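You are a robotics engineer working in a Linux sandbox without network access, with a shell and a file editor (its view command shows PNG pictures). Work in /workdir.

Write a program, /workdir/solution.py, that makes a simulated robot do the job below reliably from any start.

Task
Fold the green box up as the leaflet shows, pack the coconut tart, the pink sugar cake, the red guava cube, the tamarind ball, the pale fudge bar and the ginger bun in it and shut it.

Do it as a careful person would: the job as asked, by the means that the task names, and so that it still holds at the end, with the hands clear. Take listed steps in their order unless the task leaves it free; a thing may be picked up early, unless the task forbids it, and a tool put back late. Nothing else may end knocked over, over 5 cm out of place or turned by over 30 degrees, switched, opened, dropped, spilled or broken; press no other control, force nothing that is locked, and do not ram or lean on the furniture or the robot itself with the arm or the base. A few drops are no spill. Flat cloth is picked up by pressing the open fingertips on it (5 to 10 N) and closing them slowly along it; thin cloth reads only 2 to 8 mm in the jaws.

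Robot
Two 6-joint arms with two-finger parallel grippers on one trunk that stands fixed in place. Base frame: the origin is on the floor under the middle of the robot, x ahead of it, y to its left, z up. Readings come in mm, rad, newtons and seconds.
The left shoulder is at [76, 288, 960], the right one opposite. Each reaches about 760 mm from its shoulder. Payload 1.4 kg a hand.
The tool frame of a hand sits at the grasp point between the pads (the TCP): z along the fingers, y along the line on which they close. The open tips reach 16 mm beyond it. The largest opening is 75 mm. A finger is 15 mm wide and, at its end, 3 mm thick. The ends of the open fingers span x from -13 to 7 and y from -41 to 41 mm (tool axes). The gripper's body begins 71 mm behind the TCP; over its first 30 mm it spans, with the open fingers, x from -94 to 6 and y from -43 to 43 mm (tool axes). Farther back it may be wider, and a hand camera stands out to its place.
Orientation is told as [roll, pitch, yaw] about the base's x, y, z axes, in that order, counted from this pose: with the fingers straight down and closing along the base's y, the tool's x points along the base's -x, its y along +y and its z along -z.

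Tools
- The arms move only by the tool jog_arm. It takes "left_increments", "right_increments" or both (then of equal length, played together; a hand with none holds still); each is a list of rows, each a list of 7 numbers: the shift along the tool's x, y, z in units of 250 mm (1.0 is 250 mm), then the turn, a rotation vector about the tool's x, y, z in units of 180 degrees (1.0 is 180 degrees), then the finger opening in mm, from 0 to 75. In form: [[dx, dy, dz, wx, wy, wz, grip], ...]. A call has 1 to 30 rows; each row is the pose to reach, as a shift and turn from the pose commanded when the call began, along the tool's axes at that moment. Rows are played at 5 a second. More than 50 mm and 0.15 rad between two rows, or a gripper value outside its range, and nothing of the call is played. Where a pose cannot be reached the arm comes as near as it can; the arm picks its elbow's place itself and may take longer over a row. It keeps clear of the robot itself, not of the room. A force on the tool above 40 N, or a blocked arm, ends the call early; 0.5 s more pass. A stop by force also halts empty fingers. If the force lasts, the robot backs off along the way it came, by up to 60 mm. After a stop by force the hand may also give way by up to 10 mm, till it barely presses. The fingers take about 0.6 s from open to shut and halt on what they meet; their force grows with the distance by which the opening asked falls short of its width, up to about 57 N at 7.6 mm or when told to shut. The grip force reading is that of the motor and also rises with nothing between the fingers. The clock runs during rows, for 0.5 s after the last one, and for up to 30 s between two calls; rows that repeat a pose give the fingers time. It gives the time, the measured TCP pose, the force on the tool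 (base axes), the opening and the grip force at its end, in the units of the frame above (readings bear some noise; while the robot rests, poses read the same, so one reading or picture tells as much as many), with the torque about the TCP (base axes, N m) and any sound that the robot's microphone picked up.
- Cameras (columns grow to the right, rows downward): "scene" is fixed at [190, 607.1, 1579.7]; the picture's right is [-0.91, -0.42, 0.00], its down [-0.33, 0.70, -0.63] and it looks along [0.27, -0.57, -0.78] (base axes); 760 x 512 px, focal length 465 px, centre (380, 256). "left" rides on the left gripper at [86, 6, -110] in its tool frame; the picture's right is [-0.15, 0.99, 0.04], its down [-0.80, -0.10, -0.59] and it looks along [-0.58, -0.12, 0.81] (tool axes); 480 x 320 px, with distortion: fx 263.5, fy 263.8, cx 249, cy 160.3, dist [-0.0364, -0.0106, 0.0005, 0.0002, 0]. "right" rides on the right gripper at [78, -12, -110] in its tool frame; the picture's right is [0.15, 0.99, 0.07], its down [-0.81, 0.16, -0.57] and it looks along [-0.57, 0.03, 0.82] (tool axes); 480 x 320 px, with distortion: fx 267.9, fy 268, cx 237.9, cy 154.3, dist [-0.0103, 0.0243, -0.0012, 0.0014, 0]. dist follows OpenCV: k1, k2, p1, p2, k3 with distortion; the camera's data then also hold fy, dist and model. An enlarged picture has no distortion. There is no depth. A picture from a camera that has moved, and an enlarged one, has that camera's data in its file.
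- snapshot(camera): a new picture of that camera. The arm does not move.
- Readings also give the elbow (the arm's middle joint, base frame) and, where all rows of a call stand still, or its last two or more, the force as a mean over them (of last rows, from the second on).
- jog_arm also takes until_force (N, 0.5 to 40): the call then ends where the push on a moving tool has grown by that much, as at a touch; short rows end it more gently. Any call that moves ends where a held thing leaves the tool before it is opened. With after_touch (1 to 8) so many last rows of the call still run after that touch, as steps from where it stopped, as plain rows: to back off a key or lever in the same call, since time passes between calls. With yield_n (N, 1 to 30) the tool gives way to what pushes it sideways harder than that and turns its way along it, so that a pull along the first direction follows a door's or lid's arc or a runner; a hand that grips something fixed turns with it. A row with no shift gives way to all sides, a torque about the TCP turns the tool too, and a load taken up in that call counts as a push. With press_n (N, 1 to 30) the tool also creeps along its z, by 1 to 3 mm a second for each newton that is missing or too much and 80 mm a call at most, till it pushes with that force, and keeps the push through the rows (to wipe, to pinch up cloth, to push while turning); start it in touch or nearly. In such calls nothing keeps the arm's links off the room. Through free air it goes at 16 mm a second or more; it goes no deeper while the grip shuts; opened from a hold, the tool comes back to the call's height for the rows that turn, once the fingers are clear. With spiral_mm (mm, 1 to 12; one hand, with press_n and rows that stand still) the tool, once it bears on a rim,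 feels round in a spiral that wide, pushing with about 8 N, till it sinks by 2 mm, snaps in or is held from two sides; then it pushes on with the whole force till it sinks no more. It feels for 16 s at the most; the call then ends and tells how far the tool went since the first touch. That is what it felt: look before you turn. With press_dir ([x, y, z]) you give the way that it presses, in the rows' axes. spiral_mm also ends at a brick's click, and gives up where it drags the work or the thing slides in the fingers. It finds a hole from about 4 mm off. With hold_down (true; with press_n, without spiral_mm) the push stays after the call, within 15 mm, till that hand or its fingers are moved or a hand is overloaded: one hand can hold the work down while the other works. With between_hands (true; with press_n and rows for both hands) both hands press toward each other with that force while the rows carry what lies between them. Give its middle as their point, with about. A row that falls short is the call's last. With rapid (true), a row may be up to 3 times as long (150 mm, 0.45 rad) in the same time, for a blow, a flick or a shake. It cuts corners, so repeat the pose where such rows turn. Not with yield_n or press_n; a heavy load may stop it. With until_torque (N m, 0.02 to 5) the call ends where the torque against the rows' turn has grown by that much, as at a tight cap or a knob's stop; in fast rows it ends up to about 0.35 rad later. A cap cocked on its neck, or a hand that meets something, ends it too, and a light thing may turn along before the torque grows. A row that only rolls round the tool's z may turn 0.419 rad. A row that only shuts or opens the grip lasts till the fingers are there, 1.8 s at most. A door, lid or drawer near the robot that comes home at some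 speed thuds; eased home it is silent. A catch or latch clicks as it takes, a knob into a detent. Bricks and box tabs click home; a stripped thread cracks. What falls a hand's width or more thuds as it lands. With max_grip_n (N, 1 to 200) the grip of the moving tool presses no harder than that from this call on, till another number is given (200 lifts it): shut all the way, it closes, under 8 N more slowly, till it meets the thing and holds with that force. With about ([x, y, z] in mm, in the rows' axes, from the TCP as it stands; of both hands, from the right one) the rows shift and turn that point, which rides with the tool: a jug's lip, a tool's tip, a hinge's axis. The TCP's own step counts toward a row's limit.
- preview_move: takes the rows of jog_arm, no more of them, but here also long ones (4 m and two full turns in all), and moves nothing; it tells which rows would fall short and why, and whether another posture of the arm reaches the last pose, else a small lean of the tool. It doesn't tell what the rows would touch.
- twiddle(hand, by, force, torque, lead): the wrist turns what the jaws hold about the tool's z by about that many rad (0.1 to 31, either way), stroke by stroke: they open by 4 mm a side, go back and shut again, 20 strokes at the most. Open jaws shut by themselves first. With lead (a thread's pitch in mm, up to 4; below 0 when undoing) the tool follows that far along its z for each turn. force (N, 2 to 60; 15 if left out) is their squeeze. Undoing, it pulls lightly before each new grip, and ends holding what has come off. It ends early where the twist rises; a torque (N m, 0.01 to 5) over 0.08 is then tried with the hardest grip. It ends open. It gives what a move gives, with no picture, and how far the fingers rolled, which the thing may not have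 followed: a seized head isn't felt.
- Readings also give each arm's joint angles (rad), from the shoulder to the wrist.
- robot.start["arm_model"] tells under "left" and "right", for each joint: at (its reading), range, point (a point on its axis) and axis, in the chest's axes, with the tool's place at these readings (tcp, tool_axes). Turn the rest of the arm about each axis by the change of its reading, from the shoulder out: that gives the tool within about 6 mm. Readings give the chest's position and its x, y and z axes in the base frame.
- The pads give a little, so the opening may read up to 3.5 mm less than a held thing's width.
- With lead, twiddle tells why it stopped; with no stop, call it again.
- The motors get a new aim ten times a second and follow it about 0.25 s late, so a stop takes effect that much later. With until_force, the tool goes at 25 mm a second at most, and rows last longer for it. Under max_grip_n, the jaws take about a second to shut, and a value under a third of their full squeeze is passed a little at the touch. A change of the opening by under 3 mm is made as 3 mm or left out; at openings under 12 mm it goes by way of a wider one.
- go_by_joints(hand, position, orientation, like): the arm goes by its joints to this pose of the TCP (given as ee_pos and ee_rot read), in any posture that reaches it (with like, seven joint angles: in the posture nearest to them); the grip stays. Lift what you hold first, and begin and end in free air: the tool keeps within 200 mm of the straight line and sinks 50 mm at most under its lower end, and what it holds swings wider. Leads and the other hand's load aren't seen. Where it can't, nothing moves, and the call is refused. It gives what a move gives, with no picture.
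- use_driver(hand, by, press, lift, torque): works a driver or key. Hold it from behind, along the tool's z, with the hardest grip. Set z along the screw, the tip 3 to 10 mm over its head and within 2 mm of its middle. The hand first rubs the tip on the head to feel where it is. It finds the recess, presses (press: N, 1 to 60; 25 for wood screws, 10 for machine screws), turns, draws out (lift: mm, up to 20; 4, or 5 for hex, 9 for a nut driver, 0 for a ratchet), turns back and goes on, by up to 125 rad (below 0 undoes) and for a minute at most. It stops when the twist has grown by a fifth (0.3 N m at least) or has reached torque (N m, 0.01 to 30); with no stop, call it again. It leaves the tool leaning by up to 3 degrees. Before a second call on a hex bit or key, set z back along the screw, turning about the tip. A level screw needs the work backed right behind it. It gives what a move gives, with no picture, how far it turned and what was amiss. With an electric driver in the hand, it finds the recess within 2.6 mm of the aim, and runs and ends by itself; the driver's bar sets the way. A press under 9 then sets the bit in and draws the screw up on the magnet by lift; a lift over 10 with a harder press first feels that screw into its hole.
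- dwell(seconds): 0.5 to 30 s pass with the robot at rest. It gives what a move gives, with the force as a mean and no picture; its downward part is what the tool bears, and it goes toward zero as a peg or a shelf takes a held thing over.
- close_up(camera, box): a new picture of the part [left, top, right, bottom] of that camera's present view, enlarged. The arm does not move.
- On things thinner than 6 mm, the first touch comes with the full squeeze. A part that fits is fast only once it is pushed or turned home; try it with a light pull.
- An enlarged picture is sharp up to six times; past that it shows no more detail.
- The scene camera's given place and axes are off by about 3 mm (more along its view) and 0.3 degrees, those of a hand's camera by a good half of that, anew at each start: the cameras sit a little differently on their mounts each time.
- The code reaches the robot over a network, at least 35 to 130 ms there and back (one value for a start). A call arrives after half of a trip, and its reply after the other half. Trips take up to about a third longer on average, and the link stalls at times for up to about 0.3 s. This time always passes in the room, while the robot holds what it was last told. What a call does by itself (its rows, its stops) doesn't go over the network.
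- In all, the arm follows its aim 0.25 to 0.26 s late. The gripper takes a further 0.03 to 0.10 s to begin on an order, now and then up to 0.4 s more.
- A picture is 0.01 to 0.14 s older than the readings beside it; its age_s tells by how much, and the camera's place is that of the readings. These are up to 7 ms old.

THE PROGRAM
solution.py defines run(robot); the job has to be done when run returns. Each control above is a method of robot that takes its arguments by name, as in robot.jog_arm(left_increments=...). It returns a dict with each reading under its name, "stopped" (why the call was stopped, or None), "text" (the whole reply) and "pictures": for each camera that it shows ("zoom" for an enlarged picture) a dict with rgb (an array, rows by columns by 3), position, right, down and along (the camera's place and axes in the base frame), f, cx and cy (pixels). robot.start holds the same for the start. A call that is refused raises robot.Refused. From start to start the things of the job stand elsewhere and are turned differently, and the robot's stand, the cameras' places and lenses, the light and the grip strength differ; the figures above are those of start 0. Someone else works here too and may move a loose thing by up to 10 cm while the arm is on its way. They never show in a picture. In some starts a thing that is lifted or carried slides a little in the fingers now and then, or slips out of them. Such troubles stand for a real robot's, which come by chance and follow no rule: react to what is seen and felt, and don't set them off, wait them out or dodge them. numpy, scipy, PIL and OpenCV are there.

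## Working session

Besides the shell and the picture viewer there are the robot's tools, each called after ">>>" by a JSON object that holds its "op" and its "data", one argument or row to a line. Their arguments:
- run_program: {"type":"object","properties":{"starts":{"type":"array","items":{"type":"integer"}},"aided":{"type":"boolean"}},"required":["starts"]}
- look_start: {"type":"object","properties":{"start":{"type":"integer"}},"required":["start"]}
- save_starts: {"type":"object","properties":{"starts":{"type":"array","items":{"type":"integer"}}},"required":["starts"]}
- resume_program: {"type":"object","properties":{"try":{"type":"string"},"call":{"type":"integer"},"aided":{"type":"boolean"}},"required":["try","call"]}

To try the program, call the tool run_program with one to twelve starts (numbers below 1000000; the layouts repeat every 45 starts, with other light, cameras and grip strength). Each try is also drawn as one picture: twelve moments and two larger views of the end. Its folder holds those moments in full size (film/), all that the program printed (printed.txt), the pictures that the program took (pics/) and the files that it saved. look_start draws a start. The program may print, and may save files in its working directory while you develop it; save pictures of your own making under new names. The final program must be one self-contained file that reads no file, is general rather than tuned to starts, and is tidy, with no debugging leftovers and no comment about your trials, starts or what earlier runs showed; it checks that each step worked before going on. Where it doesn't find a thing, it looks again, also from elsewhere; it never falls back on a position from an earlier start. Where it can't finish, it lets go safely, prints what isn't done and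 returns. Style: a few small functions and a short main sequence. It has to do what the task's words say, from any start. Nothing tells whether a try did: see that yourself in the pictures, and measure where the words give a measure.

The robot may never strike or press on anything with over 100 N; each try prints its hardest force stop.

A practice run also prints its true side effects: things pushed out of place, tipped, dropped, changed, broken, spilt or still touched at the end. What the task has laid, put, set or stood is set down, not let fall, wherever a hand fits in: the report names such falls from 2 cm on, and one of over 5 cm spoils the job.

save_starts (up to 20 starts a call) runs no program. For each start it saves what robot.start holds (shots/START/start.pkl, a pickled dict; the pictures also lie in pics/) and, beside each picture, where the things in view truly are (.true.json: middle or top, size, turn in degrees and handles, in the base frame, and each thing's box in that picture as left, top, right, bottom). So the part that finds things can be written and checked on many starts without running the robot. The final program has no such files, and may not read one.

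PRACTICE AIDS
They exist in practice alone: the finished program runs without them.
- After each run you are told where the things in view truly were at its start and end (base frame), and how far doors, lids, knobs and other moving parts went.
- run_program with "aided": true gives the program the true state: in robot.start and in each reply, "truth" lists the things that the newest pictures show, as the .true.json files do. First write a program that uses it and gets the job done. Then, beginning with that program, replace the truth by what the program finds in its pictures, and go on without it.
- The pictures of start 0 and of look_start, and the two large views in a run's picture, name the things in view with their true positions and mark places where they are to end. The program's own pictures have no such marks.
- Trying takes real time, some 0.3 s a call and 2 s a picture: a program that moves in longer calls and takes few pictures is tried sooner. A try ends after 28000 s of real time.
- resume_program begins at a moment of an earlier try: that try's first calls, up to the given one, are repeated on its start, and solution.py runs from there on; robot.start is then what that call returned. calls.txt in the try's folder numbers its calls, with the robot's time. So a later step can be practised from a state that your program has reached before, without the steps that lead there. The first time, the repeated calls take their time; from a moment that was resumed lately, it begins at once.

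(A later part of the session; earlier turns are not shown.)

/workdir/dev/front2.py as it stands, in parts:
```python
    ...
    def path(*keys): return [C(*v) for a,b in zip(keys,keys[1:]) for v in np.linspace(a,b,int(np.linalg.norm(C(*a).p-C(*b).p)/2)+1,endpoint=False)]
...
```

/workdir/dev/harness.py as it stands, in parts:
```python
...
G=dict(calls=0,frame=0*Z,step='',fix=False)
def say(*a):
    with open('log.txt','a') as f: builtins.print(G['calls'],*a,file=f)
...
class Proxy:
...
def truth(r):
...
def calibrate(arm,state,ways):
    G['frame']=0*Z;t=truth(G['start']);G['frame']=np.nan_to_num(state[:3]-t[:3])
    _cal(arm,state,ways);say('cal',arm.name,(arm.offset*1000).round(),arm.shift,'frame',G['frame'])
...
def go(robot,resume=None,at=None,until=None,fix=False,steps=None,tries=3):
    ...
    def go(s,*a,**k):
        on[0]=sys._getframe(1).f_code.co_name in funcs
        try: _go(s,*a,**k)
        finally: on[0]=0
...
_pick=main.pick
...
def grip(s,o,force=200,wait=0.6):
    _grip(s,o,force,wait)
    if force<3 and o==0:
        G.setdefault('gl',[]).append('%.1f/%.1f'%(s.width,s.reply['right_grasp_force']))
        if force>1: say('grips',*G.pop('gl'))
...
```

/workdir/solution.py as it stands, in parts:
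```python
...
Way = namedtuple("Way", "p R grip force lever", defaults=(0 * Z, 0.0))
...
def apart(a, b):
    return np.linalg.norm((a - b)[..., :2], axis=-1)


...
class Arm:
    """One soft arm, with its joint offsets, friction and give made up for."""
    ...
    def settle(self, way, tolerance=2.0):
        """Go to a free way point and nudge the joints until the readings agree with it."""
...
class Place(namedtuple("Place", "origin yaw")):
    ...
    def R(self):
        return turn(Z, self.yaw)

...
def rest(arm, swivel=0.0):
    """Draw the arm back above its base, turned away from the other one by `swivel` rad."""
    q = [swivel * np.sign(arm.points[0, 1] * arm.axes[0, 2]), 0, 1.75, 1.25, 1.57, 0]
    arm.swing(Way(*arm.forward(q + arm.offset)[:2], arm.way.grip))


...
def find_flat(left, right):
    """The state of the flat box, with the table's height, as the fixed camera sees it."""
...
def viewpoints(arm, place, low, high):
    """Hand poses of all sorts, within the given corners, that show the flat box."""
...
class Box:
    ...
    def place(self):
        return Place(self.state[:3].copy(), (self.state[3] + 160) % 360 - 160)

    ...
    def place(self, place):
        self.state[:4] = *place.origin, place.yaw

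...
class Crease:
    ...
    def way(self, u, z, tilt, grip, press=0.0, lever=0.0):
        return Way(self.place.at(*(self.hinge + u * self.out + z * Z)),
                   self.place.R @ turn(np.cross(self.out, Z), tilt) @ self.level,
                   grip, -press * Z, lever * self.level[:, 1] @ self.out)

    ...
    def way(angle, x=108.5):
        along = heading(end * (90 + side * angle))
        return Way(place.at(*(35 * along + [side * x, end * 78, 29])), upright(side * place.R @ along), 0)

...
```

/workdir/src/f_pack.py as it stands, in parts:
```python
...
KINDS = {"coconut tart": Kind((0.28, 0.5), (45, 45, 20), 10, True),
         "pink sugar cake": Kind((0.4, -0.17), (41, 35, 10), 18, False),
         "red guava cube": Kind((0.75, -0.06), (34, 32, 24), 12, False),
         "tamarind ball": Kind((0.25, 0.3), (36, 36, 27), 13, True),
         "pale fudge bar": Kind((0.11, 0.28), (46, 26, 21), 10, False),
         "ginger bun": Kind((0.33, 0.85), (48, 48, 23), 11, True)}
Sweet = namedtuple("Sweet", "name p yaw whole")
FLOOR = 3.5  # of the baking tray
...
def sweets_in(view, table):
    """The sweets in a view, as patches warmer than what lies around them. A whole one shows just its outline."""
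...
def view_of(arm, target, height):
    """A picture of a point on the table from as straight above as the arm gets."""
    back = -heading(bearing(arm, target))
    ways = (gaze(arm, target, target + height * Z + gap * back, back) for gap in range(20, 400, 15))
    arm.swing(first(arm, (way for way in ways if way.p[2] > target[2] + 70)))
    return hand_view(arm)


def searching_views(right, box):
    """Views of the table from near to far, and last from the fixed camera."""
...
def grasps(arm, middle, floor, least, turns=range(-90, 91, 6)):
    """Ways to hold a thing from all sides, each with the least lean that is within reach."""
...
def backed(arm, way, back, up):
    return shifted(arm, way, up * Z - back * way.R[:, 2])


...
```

View /tmp/m.png

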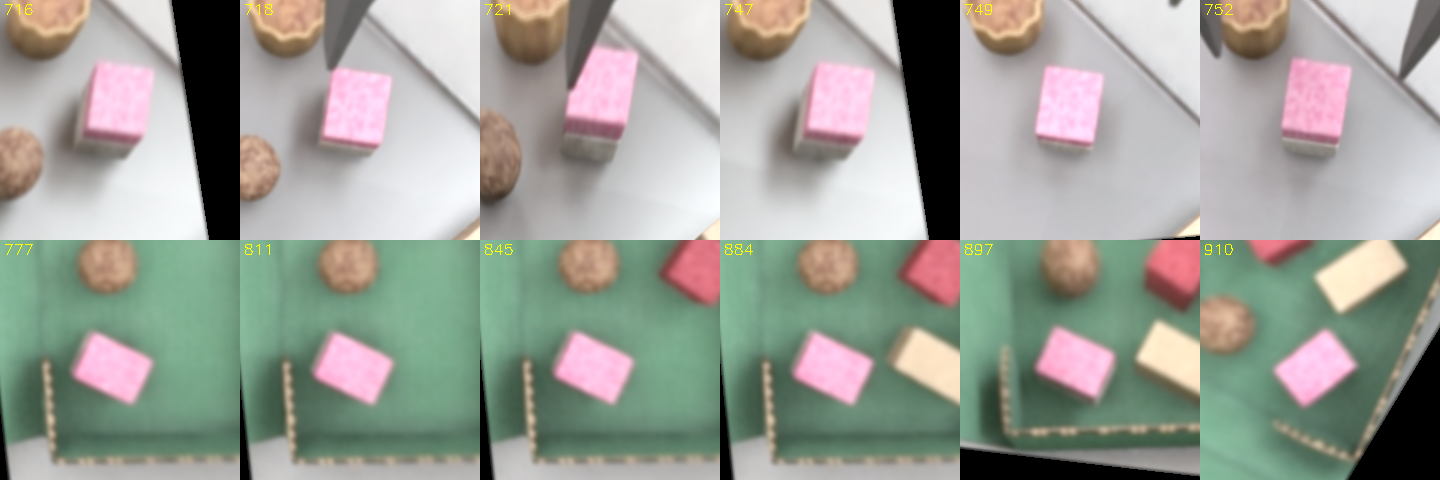

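```bash
cd /workdir/dev; sed -n '/^def close_lightly/,/^def /p' /tmp/src_156/f_pack.py; cat > x12.py <<'E'
import sys
sys.path.insert(0,'/workdir/dev')
import harness,main
from harness import *
Arm.grip=harness._grip
def bearings(L,R,box):
    box.state=find_flat(L,R);rest(L,1.0)
    main.calibrate(R,box.state,viewpoints(R,box.place,[220,-300,170],[520,220,330]))
def probe(L,R,box):
    rb=box.robot;T={};rng=np.random.default_rng(1)
    M={(343,-8):'R',(424,180):'R',(400,261):'R',(376,155):'R',(307,136):'S',(362,9):'S',(422,10):'Z',(361,290):'Z'}
    x=truth(G['start'])[:2]-G['frame'][:2];M=M[min(M,key=lambda k:np.abs(k-x).sum())]
    for v in itertools.islice(searching_views(R,box),8):
        T.update({t['name']:t for t in rb.last['truth'] if t['name'] in KINDS})
        if len(T)==6: break
    F=lambda:R.reply['right_grasp_force']
    def g(o,wait):
        try: R.grip(o,2,wait)
        except Trouble as e: say('T',e)
    def take(s,way):
        s.settle(backed(s,way,18,15),3);s.settle(way,3);s.settle(backed(s,way,0,4),2.5);o=[];w=way.grip-20
        for i in range(24):
            g(w+14,0)
            if M=='Z': g(0,1.6)
            else:
                for k,a in enumerate(np.arange(w,12,-3 if M=='R' else -3.3)):
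                    if M=='R' and k: g(a+12,0)
                    g(a,1.0 if M=='R' or not k else 0.6)
                    if F()>1.3: break
            o.append('%.1f/%.0f'%(s.width,F()))
            if s.width<15: break
            if i==0: w0=s.width+(F()/0.8 if name[0] in 'cg' or name[:2]=='pi' else F()/7)
            w=w0+rng.uniform(-1.5,1.5)+1.5*(M=='S')
        say(M,name[:4],*o);g(way.grip,0.2);s.go(backed(s,s.way,40,35))
    main.take=take
    S=[Sweet(n,t['centre']+G['frame'],t['yaw'],True) for n,t in T.items()];fl=box.place.origin[2]+FLOOR
    for s in S:
        name=s.name
        seen=min(main.sweets_in(view_of(R,s.p,205),fl-FLOOR),key=lambda o:apart(o.p,s.p));s=s._replace(p=seen.p)
        box.tried=[Way(s.p,np.zeros((3,3)),0)]
        harness._pick(R,box,s,[o for o in S if o.name!=name],list(grasps(R,np.r_[s.p[:2],fl+11],fl+2,0)))
def run(robot): harness.go(robot,steps=[bearings,probe],tries=1)
E
python -c "import x12"; cp x12.py ../solution.py
```

```text
def close_lightly(arm):
    """Shut the fingers in small steps until they halt, since a grip at full speed overshoots its limit."""
    for opening in np.arange(arm.width - 3.3, 5, -3.3):
        arm.grip(opening, GENTLE, 0)
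        if arm.width > opening + 2.5 and arm.squeeze > 0.5:
            return


def pick(right, box, sweet, others, least, tried):
```

>>> {"op": "run_program", "data": {
  "starts": [32,22,31,93,29,30,34,24],
  "aided": true
}}

```text
start 32: the program ran to its end; ended at 1341 s after 918 calls; force stops 0; side effects: sweet tart broken; sweet sugar cake broken; sweet guava cube broken; sweet tamarind ball broken; sweet ginger bun broken; picture: runs/173_start32/film.png
truly, at the start (base frame, mm): green box middle [343.0, -8.0, 746.0], turned 3.0 degrees; coconut tart middle [583.0, -277.0, 759.0], turned 151.0 degrees; green box inside top [343.0, -6.0, 748.0], turned 3.0 degrees; pink sugar cake middle [524.0, -313.0, 759.0], turned -9.0 degrees; red guava cube middle [531.0, -205.0, 761.0], turned -97.0 degrees; tamarind ball middle [492.0, -254.0, 763.0], turned -132.0 degrees; pale fudge bar middle [452.0, -392.0, 759.0], turned 130.0 degrees; ginger bun middle [400.0, -318.0, 761.0], turned 89.0 degrees; green box left side middle [215.0, -14.0, 746.0], turned to 0.0 degrees (shut 90.0, open 0.0); green box left back ear middle [211.0, 89.0, 746.0], turned to 0.0 degrees (shut 90.0, open 0.0); green box left front ear middle [221.0, -119.0, 746.0], turned to 0.0 degrees (shut 90.0, open 0.0); green box back wall middle [339.0, 95.0, 746.0], turned to -0.0 degrees (shut 90.0, open 0.0); green box front wall middle [348.0, -111.0, 746.0], turned to -0.0 degrees (shut 90.0, open 0.0); green box wall top middle [350.0, -136.0, 746.0], turned to -0.0 degrees (shut 90.0, open 0.0); green box inner wall middle [351.0, -160.0, 746.0], turned to 0.0 degrees (shut 90.0, open 0.0); green box left lid wing middle [216.0, 190.0, 746.0], turned to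 0.0 degrees (shut 90.0, open 0.0)
truly, at the end (base frame, mm): green box middle [343.0, -8.0, 746.0], turned 3.0 degrees; coconut tart middle [586.0, -276.0, 759.0], turned 138.0 degrees; green box inside top [343.0, -6.0, 748.0], turned 3.0 degrees; pink sugar cake middle [516.0, -312.0, 759.0], turned -7.0 degrees; red guava cube middle [530.0, -203.0, 761.0], turned -96.0 degrees; tamarind ball middle [493.0, -256.0, 763.0], turned -129.0 degrees; pale fudge bar middle [453.0, -390.0, 759.0], turned 132.0 degrees; ginger bun middle [403.0, -318.0, 761.0], turned 101.0 degrees; baking tray middle [501.0, -294.0, 748.0], turned 135.0 degrees; green box inner wall middle [351.0, -160.0, 746.0], turned to 0.0 degrees (shut 90.0, open 0.0); green box wall top middle [350.0, -136.0, 746.0], turned to -0.0 degrees (shut 90.0, open 0.0); green box front wall middle [348.0, -111.0, 746.0], turned to -0.0 degrees (shut 90.0, open 0.0); green box right front ear middle [476.0, -107.0, 746.0], turned to 0.0 degrees (shut 90.0, open 0.0); green box left front ear middle [221.0, -119.0, 746.0], turned to 0.0 degrees (shut 90.0, open 0.0); green box right side middle [471.0, -2.0, 746.0], turned to 0.0 degrees (shut 90.0, open 0.0); green box left side middle [215.0, -14.0, 746.0], turned to 0.0 degrees (shut 90.0, open 0.0)
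truly, parts that move: green box left side turns from 90 (shut) to 0 (open) degrees: 0 at the start, 0 to 0 on the way, 0 at the end; green box left back ear turns from 90 (shut) to 0 (open) degrees: 0 at the start, 0 to 0 on the way, 0 at the end; green box left front ear turns from 90 (shut) to 0 (open) degrees: 0 at the start, 0 to 0 on the way, 0 at the end; green box back wall turns from 90 (shut) to 0 (open) degrees: -0 at the start, -0 to -0 on the way, -0 at the end; green box front wall turns from 90 (shut) to 0 (open) degrees: -0 at the start, -0 to -0 on the way, -0 at the end; green box wall top turns from 90 (shut) to 0 (open) degrees: -0 at the start, -0 to -0 on the way, -0 at the end; green box inner wall turns from 90 (shut) to 0 (open) degrees: 0 at the start, 0 to 0 on the way, 0 at the end; green box left lid wing turns from 90 (shut) to 0 (open) degrees: 0 at the start, 0 to 0 on the way, 0 at the end

start 22: the program ran to its end; ended at 2335 s after 1621 calls; force stops 0; side effects: sweet tart broken; sweet sugar cake broken; sweet milk fudge broken; picture: runs/173_start22/film.png
truly, at the start (base frame, mm): green box middle [424.0, 180.0, 734.0], turned 37.0 degrees; coconut tart middle [419.0, -151.0, 747.0], turned 172.0 degrees; green box inside top [423.0, 181.0, 736.0], turned 37.0 degrees; pink sugar cake middle [451.0, -220.0, 748.0], turned -104.0 degrees; red guava cube middle [515.0, -162.0, 750.0], turned 179.0 degrees; tamarind ball middle [503.0, -110.0, 750.0], turned -30.0 degrees; pale fudge bar middle [559.0, -92.0, 747.0], turned -123.0 degrees; ginger bun middle [614.0, -125.0, 748.0], turned -120.0 degrees; green box left side middle [322.0, 102.0, 734.0], turned to 0.0 degrees (shut 90.0, open 0.0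); green box left front ear middle [386.0, 19.0, 734.0], turned to 0.0 degrees (shut 90.0, open 0.0); green box left back ear middle [260.0, 184.0, 734.0], turned to 0.0 degrees (shut 90.0, open 0.0); green box front wall middle [486.0, 98.0, 734.0], turned to -0.0 degrees (shut 90.0, open 0.0); green box back wall middle [361.0, 262.0, 734.0], turned to -0.0 degrees (shut 90.0, open 0.0); green box wall top middle [501.0, 78.0, 734.0], turned to -0.0 degrees (shut 90.0, open 0.0); baking tray middle [510.0, -139.0, 737.0], turned -67.0 degrees; green box inner wall middle [516.0, 58.0, 734.0], turned to 0.0 degrees (shut 90.0, open 0.0)
truly, at the end (base frame, mm): green box middle [424.0, 180.0, 734.0], turned 37.0 degrees; coconut tart middle [434.0, -148.0, 747.0], turned 174.0 degrees; green box inside top [423.0, 181.0, 736.0], turned 37.0 degrees; pink sugar cake middle [457.0, -223.0, 748.0], turned -103.0 degrees; red guava cube middle [548.0, -150.0, 750.0], turned -174.0 degrees; tamarind ball middle [529.0, -119.0, 750.0], turned -14.0 degrees; pale fudge bar middle [589.0, -66.0, 747.0], turned -122.0 degrees; ginger bun middle [640.0, -117.0, 752.0], turned -118.0 degrees; baking tray middle [511.0, -141.0, 737.0], turned -67.0 degrees; green box inner wall middle [516.0, 58.0, 734.0], turned to 0.0 degrees (shut 90.0, open 0.0); green box wall top middle [501.0, 78.0, 734.0], turned to -0.0 degrees (shut 90.0, open 0.0); green box front wall middle [486.0, 98.0, 734.0], turned to -0.0 degrees (shut 90.0, open 0.0); green box left front ear middle [386.0, 19.0, 734.0], turned to 0.0 degrees (shut 90.0, open 0.0); green box lid flap middle [246.0, 415.0, 734.0], turned to 0.0 degrees (shut 90.0, open 0.0); green box right front ear middle [590.0, 173.0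, 734.0], turned to -0.0 degrees (shut 90.0, open 0.0); green box lid middle [302.0, 340.0, 734.0], turned to -0.0 degrees (shut 90.0, open 0.0)
truly, parts that move: green box left side turns from 90 (shut) to 0 (open) degrees: 0 at the start, 0 to 0 on the way, 0 at the end; green box left front ear turns from 90 (shut) to 0 (open) degrees: 0 at the start, 0 to 0 on the way, 0 at the end; green box left back ear turns from 90 (shut) to 0 (open) degrees: 0 at the start, 0 to 0 on the way, 0 at the end; green box front wall turns from 90 (shut) to 0 (open) degrees: -0 at the start, -0 to -0 on the way, -0 at the end; green box back wall turns from 90 (shut) to 0 (open) degrees: -0 at the start, -0 to -0 on the way, -0 at the end; green box wall top turns from 90 (shut) to 0 (open) degrees: -0 at the start, -0 to -0 on the way, -0 at the end; green box inner wall turns from 90 (shut) to 0 (open) degrees: 0 at the start, 0 to 0 on the way, 0 at the end; green box left lid wing turns from 90 (shut) to 0 (open) degrees: 0 at the start, 0 to 0 on the way, 0 at the end

start 31: the program ran to its end; ended at 1021 s after 687 calls; force stops 0; side effects: sweet tart broken; sweet guava cube broken; picture: runs/173_start31/film.png
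truly, at the start (base frame, mm): green box middle [400.0, 261.0, 745.0], turned 5.0 degrees; coconut tart middle [446.0, -160.0, 758.0], turned 139.0 degrees; green box inside top [400.0, 263.0, 746.0], turned 5.0 degrees; pink sugar cake middle [522.0, -166.0, 759.0], turned 33.0 degrees; red guava cube middle [506.0, -95.0, 760.0], turned 110.0 degrees; tamarind ball middle [431.0, -92.0, 761.0], turned -155.0 degrees; pale fudge bar middle [426.0, -10.0, 757.0], turned 52.0 degrees; ginger bun middle [503.0, 30.0, 758.0], turned 80.0 degrees; green box left front ear middle [282.0, 145.0, 745.0], turned to 0.0 degrees (shut 90.0, open 0.0); green box wall top middle [411.0, 133.0, 745.0], turned to -0.0 degrees (shut 90.0, open 0.0); green box front wall middle [409.0, 158.0, 745.0], turned to -0.0 degrees (shut 90.0, open 0.0); green box inner wall middle [413.0, 109.0, 745.0], turned to 0.0 degrees (shut 90.0, open 0.0); green box left side middle [272.0, 250.0, 745.0], turned to 0.0 degrees (shut 90.0, open 0.0); green box left back ear middle [264.0, 352.0, 745.0], turned to 0.0 degrees (shut 90.0, open 0.0); green box right front ear middle [537.0, 167.0, 745.0], turned to 0.0 degrees (shut 90.0, open 0.0); green box back wall middle [391.0, 364.0, 745.0], turned to -0.0 degrees (shut 90.0, open 0.0)
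truly, at the end (base frame, mm): green box middle [400.0, 261.0, 745.0], turned 5.0 degrees; coconut tart middle [442.0, -160.0, 758.0], turned 125.0 degrees; green box inside top [400.0, 263.0, 746.0], turned 5.0 degrees; pink sugar cake middle [524.0, -162.0, 759.0], turned 34.0 degrees; red guava cube middle [501.0, -93.0, 760.0], turned 109.0 degrees; tamarind ball middle [431.0, -91.0, 761.0], turned -156.0 degrees; pale fudge bar middle [425.0, -4.0, 757.0], turned 51.0 degrees; ginger bun middle [507.0, 35.0, 758.0], turned 81.0 degrees; baking tray middle [467.0, -72.0, 748.0], turned 5.0 degrees; green box inner wall middle [413.0, 109.0, 745.0], turned to 0.0 degrees (shut 90.0, open 0.0); green box wall top middle [411.0, 133.0, 745.0], turned to -0.0 degrees (shut 90.0, open 0.0); green box right front ear middle [537.0, 167.0, 745.0], turned to 0.0 degrees (shut 90.0, open 0.0); green box front wall middle [409.0, 158.0, 745.0], turned to -0.0 degrees (shut 90.0, open 0.0); green box left front ear middle [282.0, 145.0, 745.0], turned to 0.0 degrees (shut 90.0, open 0.0); green box left lid wing middle [264.0, 454.0, 745.0], turned to 0.0 degrees (shut 90.0, open 0.0); green box right side middle [528.0, 272.0, 745.0], turned to 0.0 degrees (shut 90.0, open 0.0)
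truly, parts that move: green box left front ear turns from 90 (shut) to 0 (open) degrees: 0 at the start, 0 to 0 on the way, 0 at the end; green box wall top turns from 90 (shut) to 0 (open) degrees: -0 at the start, -0 to -0 on the way, -0 at the end; green box front wall turns from 90 (shut) to 0 (open) degrees: -0 at the start, -0 to -0 on the way, -0 at the end; green box inner wall turns from 90 (shut) to 0 (open) degrees: 0 at the start, 0 to 0 on the way, 0 at the end; green box left side turns from 90 (shut) to 0 (open) degrees: 0 at the start, 0 to 0 on the way, 0 at the end; green box left back ear turns from 90 (shut) to 0 (open) degrees: 0 at the start, 0 to 0 on the way, 0 at the end; green box right front ear turns from 90 (shut) to 0 (open) degrees: 0 at the start, 0 to 0 on the way, 0 at the end; green box back wall turns from 90 (shut) to 0 (open) degrees: -0 at the start, -0 to -0 on the way, -0 at the end

start 93: the program ran to its end; ended at 1344 s after 899 calls; force stops 0; side effects: sweet guava cube broken; sweet tamarind ball broken; sweet milk fudge broken; picture: runs/173_start93/film.png
truly, at the start (base frame, mm): green box middle [376.0, 155.0, 751.0], turned 4.0 degrees; coconut tart middle [526.0, -44.0, 764.0], turned 29.0 degrees; green box inside top [376.0, 157.0, 752.0], turned 4.0 degrees; pink sugar cake middle [627.0, -163.0, 764.0], turned 77.0 degrees; red guava cube middle [493.0, -156.0, 766.0], turned 115.0 degrees; tamarind ball middle [541.0, -110.0, 767.0], turned 178.0 degrees; pale fudge bar middle [462.0, -115.0, 764.0], turned 30.0 degrees; ginger bun middle [564.0, -185.0, 764.0], turned 91.0 degrees; green box left side middle [248.0, 146.0, 751.0], turned to 0.0 degrees (shut 90.0, open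 0.0); green box left front ear middle [256.0, 41.0, 751.0], turned to 0.0 degrees (shut 90.0, open 0.0); green box front wall middle [383.0, 52.0, 751.0], turned to -0.0 degrees (shut 90.0, open 0.0); green box wall top middle [385.0, 27.0, 751.0], turned to -0.0 degrees (shut 90.0, open 0.0); green box left back ear middle [241.0, 248.0, 751.0], turned to 0.0 degrees (shut 90.0, open 0.0); green box inner wall middle [387.0, 3.0, 751.0], turned to 0.0 degrees (shut 90.0, open 0.0); baking tray middle [535.0, -133.0, 753.0], turned 42.0 degrees; green box back wall middle [368.0, 258.0, 751.0], turned to -0.0 degrees (shut 90.0, open 0.0)
truly, at the end (base frame, mm): green box middle [376.0, 155.0, 751.0], turned 4.0 degrees; coconut tart middle [546.0, -37.0, 767.0], turned 20.0 degrees; green box inside top [376.0, 157.0, 752.0], turned 4.0 degrees; pink sugar cake middle [630.0, -166.0, 764.0], turned 80.0 degrees; red guava cube middle [496.0, -154.0, 766.0], turned 114.0 degrees; tamarind ball middle [548.0, -111.0, 767.0], turned -168.0 degrees; pale fudge bar middle [465.0, -115.0, 764.0], turned 31.0 degrees; ginger bun middle [565.0, -160.0, 764.0], turned 83.0 degrees; baking tray middle [538.0, -136.0, 753.0], turned 42.0 degrees; green box right front ear middle [511.0, 60.0, 751.0], turned to 0.0 degrees (shut 90.0, open 0.0); green box inner wall middle [387.0, 3.0, 751.0], turned to 0.0 degrees (shut 90.0, open 0.0); green box wall top middle [385.0, 27.0, 751.0], turned to -0.0 degrees (shut 90.0, open 0.0); green box lid flap middle [354.0, 449.0, 751.0], turned to 0.0 degrees (shut 90.0, open 0.0); green box left lid wing middle [243.0, 350.0, 751.0], turned to 0.0 degrees (shut 90.0, open 0.0); green box front wall middle [383.0, 52.0, 751.0],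 turned to -0.0 degrees (shut 90.0, open 0.0); green box lid middle [361.0, 356.0, 751.0], turned to 0.0 degrees (shut 90.0, open 0.0)
truly, parts that move: green box left side turns from 90 (shut) to 0 (open) degrees: 0 at the start, 0 to 0 on the way, 0 at the end; green box left front ear turns from 90 (shut) to 0 (open) degrees: 0 at the start, 0 to 0 on the way, 0 at the end; green box front wall turns from 90 (shut) to 0 (open) degrees: -0 at the start, -0 to -0 on the way, -0 at the end; green box wall top turns from 90 (shut) to 0 (open) degrees: -0 at the start, -0 to -0 on the way, -0 at the end; green box left back ear turns from 90 (shut) to 0 (open) degrees: 0 at the start, 0 to 0 on the way, 0 at the end; green box inner wall turns from 90 (shut) to 0 (open) degrees: 0 at the start, 0 to 0 on the way, 0 at the end; green box back wall turns from 90 (shut) to 0 (open) degrees: -0 at the start, -0 to -0 on the way, -0 at the end; green box left lid wing turns from 90 (shut) to 0 (open) degrees: 0 at the start, 0 to 0 on the way, 0 at the end

start 29: the program ran to its end; ended at 1020 s after 685 calls; force stops 0; side effects: sweet tart broken; sweet sugar cake broken; sweet guava cube broken; sweet tamarind ball broken; sweet milk fudge broken; sweet ginger bun broken; picture: runs/173_start29/film.png
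truly, at the start (base frame, mm): green box middle [307.0, 136.0, 741.0], turned 0.0 degrees; coconut tart middle [537.0, -153.0, 754.0], turned -175.0 degrees; green box inside top [307.0, 138.0, 743.0], turned 0.0 degrees; pink sugar cake middle [467.0, -84.0, 756.0], turned 28.0 degrees; red guava cube middle [470.0, -207.0, 756.0], turned -150.0 degrees; tamarind ball middle [422.0, -138.0, 758.0], turned -43.0 degrees; pale fudge bar middle [455.0, -258.0, 754.0], turned -6.0 degrees; ginger bun middle [370.0, -198.0, 756.0], turned 103.0 degrees; green box front wall middle [308.0, 33.0, 741.0], turned to -0.0 degrees (shut 90.0, open 0.0); green box wall top middle [308.0, 8.0, 741.0], turned to -0.0 degrees (shut 90.0, open 0.0); green box inner wall middle [309.0, -17.0, 741.0], turned to 0.0 degrees (shut 90.0, open 0.0); baking tray middle [447.0, -184.0, 744.0], turned 144.0 degrees; green box left front ear middle [180.0, 30.0, 741.0], turned to 0.0 degrees (shut 90.0, open 0.0); green box left side middle [179.0, 135.0, 741.0], turned to 0.0 degrees (shut 90.0, open 0.0); green box right front ear middle [436.0, 32.0, 741.0], turned to 0.0 degrees (shut 90.0, open 0.0); green box right side middle [435.0, 137.0, 741.0], turned to 0.0 degrees (shut 90.0, open 0.0)
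truly, at the end (base frame, mm): green box middle [307.0, 136.0, 741.0], turned 0.0 degrees; coconut tart middle [575.0, -145.0, 758.0], turned -170.0 degrees; green box inside top [307.0, 138.0, 743.0], turned 0.0 degrees; pink sugar cake middle [470.0, -79.0, 756.0], turned 24.0 degrees; red guava cube middle [470.0, -204.0, 756.0], turned -150.0 degrees; tamarind ball middle [477.0, -134.0, 758.0], turned -58.0 degrees; pale fudge bar middle [458.0, -257.0, 754.0], turned -7.0 degrees; ginger bun middle [372.0, -196.0, 756.0], turned 93.0 degrees; baking tray middle [449.0, -180.0, 744.0], turned 145.0 degrees; green box inner wall middle [309.0, -17.0, 741.0], turned to 0.0 degrees (shut 90.0, open 0.0); green box wall top middle [308.0, 8.0, 741.0], turned to -0.0 degrees (shut 90.0, open 0.0); green box right front ear middle [436.0, 32.0, 741.0], turned to 0.0 degrees (shut 90.0, open 0.0); green box front wall middle [308.0, 33.0, 741.0], turned to -0.0 degrees (shut 90.0, open 0.0); green box lid flap middle [305.0, 431.0, 741.0], turned to 0.0 degrees (shut 90.0, open 0.0); green box left lid wing middle [187.0, 339.0, 741.0], turned to 0.0 degrees (shut 90.0, open 0.0); green box lid middle [306.0, 337.0, 741.0], turned to 0.0 degrees (shut 90.0, open 0.0)
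truly, parts that move: green box front wall turns from 90 (shut) to 0 (open) degrees: -0 at the start, -0 to -0 on the way, -0 at the end; green box wall top turns from 90 (shut) to 0 (open) degrees: -0 at the start, -0 to -0 on the way, -0 at the end; green box inner wall turns from 90 (shut) to 0 (open) degrees: 0 at the start, 0 to 0 on the way, 0 at the end; green box left front ear turns from 90 (shut) to 0 (open) degrees: 0 at the start, 0 to 0 on the way, 0 at the end; green box left side turns from 90 (shut) to 0 (open) degrees: 0 at the start, 0 to 0 on the way, 0 at the end; green box right front ear turns from 90 (shut) to 0 (open) degrees: 0 at the start, 0 to 0 on the way, 0 at the end; green box right side turns from 90 (shut) to 0 (open) degrees: 0 at the start, 0 to 0 on the way, 0 at the end; green box back wall turns from 90 (shut) to 0 (open) degrees: -0 at the start, -0 to -0 on the way, -0 at the end

start 30: the program ran to its end; ended at 1001 s after 648 calls; force stops 0; side effects: sweet tart broken; sweet sugar cake broken; sweet guava cube broken; sweet tamarind ball broken; sweet milk fudge broken; picture: runs/173_start30/film.png
truly, at the start (base frame, mm): green box middle [362.0, 9.0, 741.0], turned 43.0 degrees; coconut tart middle [501.0, -296.0, 754.0], turned -108.0 degrees; green box inside top [361.0, 11.0, 743.0], turned 43.0 degrees; pink sugar cake middle [347.0, -349.0, 756.0], turned 21.0 degrees; red guava cube middle [399.0, -242.0, 757.0], turned 80.0 degrees; tamarind ball middle [404.0, -336.0, 757.0], turned 53.0 degrees; pale fudge bar middle [468.0, -231.0, 755.0], turned -60.0 degrees; ginger bun middle [319.0, -299.0, 755.0], turned -161.0 degrees; green box left side middle [268.0, -78.0, 741.0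], turned to 0.0 degrees (shut 90.0, open 0.0); green box left back ear middle [198.0, -3.0, 741.0], turned to 0.0 degrees (shut 90.0, open 0.0); green box back wall middle [291.0, 85.0, 741.0], turned to -0.0 degrees (shut 90.0, open 0.0); green box left front ear middle [340.0, -155.0, 741.0], turned to 0.0 degrees (shut 90.0, open 0.0); green box front wall middle [432.0, -66.0, 741.0], turned to -0.0 degrees (shut 90.0, open 0.0); green box lid middle [225.0, 157.0, 741.0], turned to 0.0 degrees (shut 90.0, open 0.0); green box wall top middle [449.0, -85.0, 741.0], turned to -0.0 degrees (shut 90.0, open 0.0); green box inner wall middle [466.0, -102.0, 741.0], turned to 0.0 degrees (shut 90.0, open 0.0)
truly, at the end (base frame, mm): green box middle [362.0, 9.0, 741.0], turned 43.0 degrees; coconut tart middle [503.0, -297.0, 754.0], turned -105.0 degrees; green box inside top [361.0, 11.0, 743.0], turned 43.0 degrees; pink sugar cake middle [350.0, -349.0, 756.0], turned 21.0 degrees; red guava cube middle [400.0, -242.0, 757.0], turned 82.0 degrees; tamarind ball middle [412.0, -337.0, 757.0], turned 51.0 degrees; pale fudge bar middle [467.0, -231.0, 755.0], turned -63.0 degrees; ginger bun middle [350.0, -284.0, 755.0], turned -158.0 degrees; baking tray middle [402.0, -298.0, 744.0], turned -70.0 degrees; green box left front ear middle [340.0, -155.0, 741.0], turned to 0.0 degrees (shut 90.0, open 0.0); green box left side middle [268.0, -78.0, 741.0], turned to 0.0 degrees (shut 90.0, open 0.0); green box inner wall middle [466.0, -102.0, 741.0], turned to 0.0 degrees (shut 90.0, open 0.0); green box wall top middle [449.0, -85.0, 741.0], turned to -0.0 degrees (shut 90.0, open 0.0); green box front wall middle [432.0, -66.0, 741.0], turned to -0.0 degrees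 (shut 90.0, open 0.0); green box left back ear middle [198.0, -3.0, 741.0], turned to 0.0 degrees (shut 90.0, open 0.0); green box lid flap middle [161.0, 225.0, 741.0], turned to 0.0 degrees (shut 90.0, open 0.0)
truly, parts that move: green box left side turns from 90 (shut) to 0 (open) degrees: 0 at the start, 0 to 0 on the way, 0 at the end; green box left back ear turns from 90 (shut) to 0 (open) degrees: 0 at the start, 0 to 0 on the way, 0 at the end; green box back wall turns from 90 (shut) to 0 (open) degrees: -0 at the start, -0 to -0 on the way, -0 at the end; green box left front ear turns from 90 (shut) to 0 (open) degrees: 0 at the start, 0 to 0 on the way, 0 at the end; green box front wall turns from 90 (shut) to 0 (open) degrees: -0 at the start, -0 to -0 on the way, -0 at the end; green box lid turns from 90 (shut) to 0 (open) degrees: 0 at the start, 0 to 0 on the way, 0 at the end; green box wall top turns from 90 (shut) to 0 (open) degrees: -0 at the start, -0 to -0 on the way, -0 at the end; green box inner wall turns from 90 (shut) to 0 (open) degrees: 0 at the start, 0 to 0 on the way, 0 at the end

start 34: the program ran to its end; ended at 693 s after 393 calls; force stops 0; side effects: none; picture: runs/173_start34/film.png
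truly, at the start (base frame, mm): green box middle [422.0, 10.0, 732.0], turned -13.0 degrees; coconut tart middle [347.0, -307.0, 745.0], turned 167.0 degrees; green box inside top [423.0, 12.0, 734.0], turned -13.0 degrees; pink sugar cake middle [487.0, -345.0, 746.0], turned -165.0 degrees; red guava cube middle [432.0, -395.0, 746.0], turned 65.0 degrees; tamarind ball middle [427.0, -318.0, 749.0], turned 94.0 degrees; pale fudge bar middle [357.0, -403.0, 746.0], turned 170.0 degrees; ginger bun middle [503.0, -447.0, 746.0], turned -10.0 degrees; green box left front ear middle [274.0, -64.0, 732.0], turned to 0.0 degrees (shut 90.0, open 0.0); green box left side middle [297.0, 39.0, 732.0], turned to 0.0 degrees (shut 90.0, open 0.0); green box front wall middle [399.0, -90.0, 732.0], turned to -0.0 degrees (shut 90.0, open 0.0); green box wall top middle [394.0, -115.0, 732.0], turned to -0.0 degrees (shut 90.0, open 0.0); green box inner wall middle [388.0, -138.0, 732.0], turned to 0.0 degrees (shut 90.0, open 0.0); baking tray middle [429.0, -376.0, 735.0], turned 83.0 degrees; green box left back ear middle [320.0, 139.0, 732.0], turned to 0.0 degrees (shut 90.0, open 0.0); green box back wall middle [445.0, 111.0, 732.0], turned to -0.0 degrees (shut 90.0, open 0.0)
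truly, at the end (base frame, mm): green box middle [422.0, 10.0, 732.0], turned -13.0 degrees; coconut tart middle [349.0, -306.0, 745.0], turned 165.0 degrees; green box inside top [423.0, 12.0, 734.0], turned -13.0 degrees; pink sugar cake middle [488.0, -342.0, 746.0], turned -167.0 degrees; red guava cube middle [436.0, -394.0, 746.0], turned 65.0 degrees; tamarind ball middle [426.0, -314.0, 749.0], turned 98.0 degrees; pale fudge bar middle [358.0, -401.0, 746.0], turned 168.0 degrees; ginger bun middle [502.0, -449.0, 749.0], turned -5.0 degrees; baking tray middle [430.0, -372.0, 735.0], turned 84.0 degrees; green box right front ear middle [524.0, -121.0, 732.0], turned to 0.0 degrees (shut 90.0, open 0.0); green box inner wall middle [388.0, -138.0, 732.0], turned to 0.0 degrees (shut 90.0, open 0.0); green box wall top middle [394.0, -115.0, 732.0], turned to -0.0 degrees (shut 90.0, open 0.0); green box front wall middle [399.0, -90.0, 732.0], turned to -0.0 degrees (shut 90.0, open 0.0); green box left lid wing middle [352.0, 236.0, 732.0], turned to 0.0 degrees (shut 90.0, open 0.0); green box right side middle [547.0, -18.0, 732.0], turned to 0.0 degrees (shut 90.0, open 0.0); green box lid flap middle [488.0, 298.0, 732.0], turned to 0.0 degrees (shut 90.0, open 0.0)
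truly, parts that move: green box left front ear turns from 90 (shut) to 0 (open) degrees: 0 at the start, 0 to 0 on the way, 0 at the end; green box left side turns from 90 (shut) to 0 (open) degrees: 0 at the start, 0 to 0 on the way, 0 at the end; green box front wall turns from 90 (shut) to 0 (open) degrees: -0 at the start, -0 to -0 on the way, -0 at the end; green box wall top turns from 90 (shut) to 0 (open) degrees: -0 at the start, -0 to -0 on the way, -0 at the end; green box inner wall turns from 90 (shut) to 0 (open) degrees: 0 at the start, 0 to 0 on the way, 0 at the end; green box left back ear turns from 90 (shut) to 0 (open) degrees: 0 at the start, 0 to 0 on the way, 0 at the end; green box back wall turns from 90 (shut) to 0 (open) degrees: -0 at the start, -0 to -0 on the way, -0 at the end; green box left lid wing turns from 90 (shut) to 0 (open) degrees: 0 at the start, 0 to 0 on the way, 0 at the end

start 24: the program ran to its end; ended at 720 s after 419 calls; force stops 0; side effects: sweet guava cube broken; picture: runs/173_start24/film.png
truly, at the start (base frame, mm): green box middle [361.0, 290.0, 747.0], turned -13.0 degrees; coconut tart middle [347.0, 45.0, 759.0], turned -85.0 degrees; green box inside top [361.0, 292.0, 748.0], turned -13.0 degrees; pink sugar cake middle [528.0, 41.0, 760.0], turned 81.0 degrees; red guava cube middle [435.0, -4.0, 763.0], turned 18.0 degrees; tamarind ball middle [441.0, 56.0, 763.0], turned -94.0 degrees; pale fudge bar middle [356.0, -33.0, 760.0], turned -38.0 degrees; ginger bun middle [525.0, -15.0, 761.0], turned -137.0 degrees; green box front wall middle [338.0, 189.0, 747.0], turned to -0.0 degrees (shut 90.0, open 0.0); green box wall top middle [332.0, 165.0, 747.0], turned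 to -0.0 degrees (shut 90.0, open 0.0); green box inner wall middle [327.0, 141.0, 747.0], turned to 0.0 degrees (shut 90.0, open 0.0); baking tray middle [435.0, 15.0, 749.0], turned 91.0 degrees; green box left front ear middle [213.0, 216.0, 747.0], turned to 0.0 degrees (shut 90.0, open 0.0); green box left side middle [236.0, 319.0, 747.0], turned to 0.0 degrees (shut 90.0, open 0.0); green box right front ear middle [462.0, 159.0, 747.0], turned to 0.0 degrees (shut 90.0, open 0.0); green box right side middle [486.0, 261.0, 747.0], turned to 0.0 degrees (shut 90.0, open 0.0)
truly, at the end (base frame, mm): green box middle [361.0, 290.0, 747.0], turned -13.0 degrees; coconut tart middle [352.0, 41.0, 759.0], turned -85.0 degrees; green box inside top [361.0, 292.0, 748.0], turned -13.0 degrees; pink sugar cake middle [527.0, 67.0, 760.0], turned 53.0 degrees; red guava cube middle [441.0, -7.0, 763.0], turned 20.0 degrees; tamarind ball middle [445.0, 55.0, 763.0], turned -87.0 degrees; pale fudge bar middle [360.0, -32.0, 760.0], turned -36.0 degrees; ginger bun middle [547.0, 4.0, 761.0], turned -134.0 degrees; baking tray middle [439.0, 14.0, 749.0], turned 91.0 degrees; green box right front ear middle [462.0, 159.0, 747.0], turned to 0.0 degrees (shut 90.0, open 0.0); green box inner wall middle [327.0, 141.0, 747.0], turned to 0.0 degrees (shut 90.0, open 0.0); green box left lid wing middle [291.0, 516.0, 747.0], turned to 0.0 degrees (shut 90.0, open 0.0); green box left back ear middle [259.0, 419.0, 747.0], turned to 0.0 degrees (shut 90.0, open 0.0); green box wall top middle [332.0, 165.0, 747.0], turned to -0.0 degrees (shut 90.0, open 0.0); green box front wall middle [338.0, 189.0, 747.0], turned to -0.0 degrees (shut 90.0, open 0.0); green box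 right side middle [486.0, 261.0, 747.0], turned to 0.0 degrees (shut 90.0, open 0.0)
truly, parts that move: green box front wall turns from 90 (shut) to 0 (open) degrees: -0 at the start, -0 to -0 on the way, -0 at the end; green box wall top turns from 90 (shut) to 0 (open) degrees: -0 at the start, -0 to -0 on the way, -0 at the end; green box inner wall turns from 90 (shut) to 0 (open) degrees: 0 at the start, 0 to 0 on the way, 0 at the end; green box left front ear turns from 90 (shut) to 0 (open) degrees: 0 at the start, 0 to 0 on the way, 0 at the end; green box left side turns from 90 (shut) to 0 (open) degrees: 0 at the start, 0 to 0 on the way, 0 at the end; green box right front ear turns from 90 (shut) to 0 (open) degrees: 0 at the start, 0 to 0 on the way, 0 at the end; green box right side turns from 90 (shut) to 0 (open) degrees: 0 at the start, 0 to 0 on the way, 0 at the end; green box back wall turns from 90 (shut) to 0 (open) degrees: -0 at the start, -0 to -0 on the way, -0 at the end
```

```bash
cd /workdir; cp dev/main.py solution.py; for f in runs/173*/log.txt; do echo $f; grep -E '^[0-9]+ [RSZ] |Trace|!!' $f | python -c "
import sys,numpy as np
for l in sys.stdin:
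    a=l.split()
    try: v=np.array([x.split('/') for x in a[3:]],float)
    except Exception: print(l[:150]);continue
    print(a[1],a[2],len(v),'w first %.1f last %.1f min %.1f'%(v[:6,0].max(),v[-6:,0].max(),v[:,0].min()),'F',''.join(str(int(f)) if f<10 else '(%d)'%f for f in v[:,1]))
"; done
```

```text
runs/173_start22/log.txt
R coco 24 w first 43.6 last 37.6 min 32.4 F (42)45222222332332332324262
R pink 24 w first 39.2 last 35.6 min 31.6 F 242222212442224224241322
R red 13 w first 20.4 last 16.8 min 14.8 F 2554331344444
R tama 24 w first 31.2 last 31.2 min 13.2 F 753443363257324462257550
R pale 24 w first 26.4 last 23.2 min 18.0 F 68626556652723363265864(37)
R ging 16 w first 45.2 last 44.4 min 13.6 F 4222223111233230
runs/173_start24/log.txt
Z coco 24 w first 43.4 last 45.5 min 39.4 F 312333252126234221432622
Z pink 22 w first 31.4 last 32.3 min 3.8 F 3632336612332532233460
Z red 24 w first 31.2 last 27.6 min 26.6 F 263361317671346676326663
Z tama 24 w first 31.0 last 30.4 min 29.8 F 632326331326464717466447
Z pale 24 w first 48.5 last 48.5 min 46.4 F 835513333732185632172566
Z ging 24 w first 42.7 last 33.4 min 24.2 F 424231231222241311402410
runs/173_start29/log.txt
S coco 20 w first 44.7 last 40.6 min 14.8 F 41222221222222331520
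S pink 24 w first 28.4 last 26.0 min 22.5 F 262322322322212432222223
S red 24 w first 32.8 last 32.2 min 27.7 F 533222362(12)63363682632453
S tama 24 w first 31.4 last 25.1 min 23.4 F 2(10)6532852652375432463444
S pale 24 w first 27.4 last 24.4 min 18.8 F 352565526252152345535275
S ging 24 w first 46.3 last 43.0 min 37.7 F 311522223213413122223441
runs/173_start30/log.txt
S coco 24 w first 44.4 last 39.6 min 35.4 F 324241142131234223424324
S pink 24 w first 39.0 last 41.4 min 27.0 F 224(25)24225242322224373413
S red 24 w first 31.8 last 27.6 min 26.7 F (11)55(14)31(12)26635633763762363
S tama 24 w first 33.9 last 26.1 min 24.6 F 424259934323322563622426
S pale 20 w first 25.2 last 20.1 min 14.7 F 4442342(10)467553738739
S ging 3 w first 45.6 last 45.6 min 10.5 F 220
runs/173_start31/log.txt
R coco 24 w first 40.3 last 40.3 min 33.9 F 423132244322121132211224
R pink 24 w first 33.0 last 33.0 min 29.4 F 222222223222232233323432
R red 24 w first 32.0 last 28.5 min 26.9 F 584566222252274842227632
R tama 24 w first 33.9 last 33.6 min 32.0 F 366242465252722344(11)34455
R pale 24 w first 26.2 last 25.6 min 24.3 F 273762263265245582552233
R ging 24 w first 44.2 last 43.2 min 37.4 F 221222216322122221222222
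runs/173_start32/log.txt
R coco 24 w first 41.4 last 39.2 min 35.6 F 233322(10)24433243112221121
R pink 24 w first 29.5 last 24.8 min 22.7 F 323322332334224323338244
R red 24 w first 33.1 last 28.1 min 27.4 F 663432325632763446637636
R tama 24 w first 33.8 last 31.3 min 29.5 F 4485327422(11)7222325846532
R pale 24 w first 26.3 last 25.9 min 24.5 F 234735372842738484218437
R ging 24 w first 44.3 last 36.4 min 33.8 F 233224323322334322322132
runs/173_start34/log.txt
Z coco 24 w first 40.2 last 40.2 min 34.3 F 443238(10)23422231443433232
Z pink 24 w first 31.1 last 31.5 min 28.3 F 124622562252442222312425
Z red 24 w first 33.2 last 32.5 min 30.8 F 613225331324461342663723
Z tama 24 w first 36.0 last 35.7 min 34.3 F 644513453213246252726362
Z pale 24 w first 26.2 last 25.9 min 25.5 F 666663666342667776345363
Z ging 24 w first 40.9 last 38.8 min 34.3 F 41(15)221124124(17)2422322(17)641
runs/173_start93/log.txt
R coco 24 w first 41.2 last 37.8 min 34.6 F 252223444222324435222114
R pink 24 w first 42.2 last 40.3 min 35.9 F 221122322244222422222222
R red 24 w first 31.7 last 22.1 min 19.1 F 488(10)4(44)75596634579624(47)552
R tama 24 w first 33.6 last 29.4 min 28.3 F 6464263232326(10)3632664132
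R pale 24 w first 27.5 last 23.5 min 22.5 F 223732469632343453762369
R ging 12 w first 44.3 last 45.4 min 11.8 F 233232323430
```

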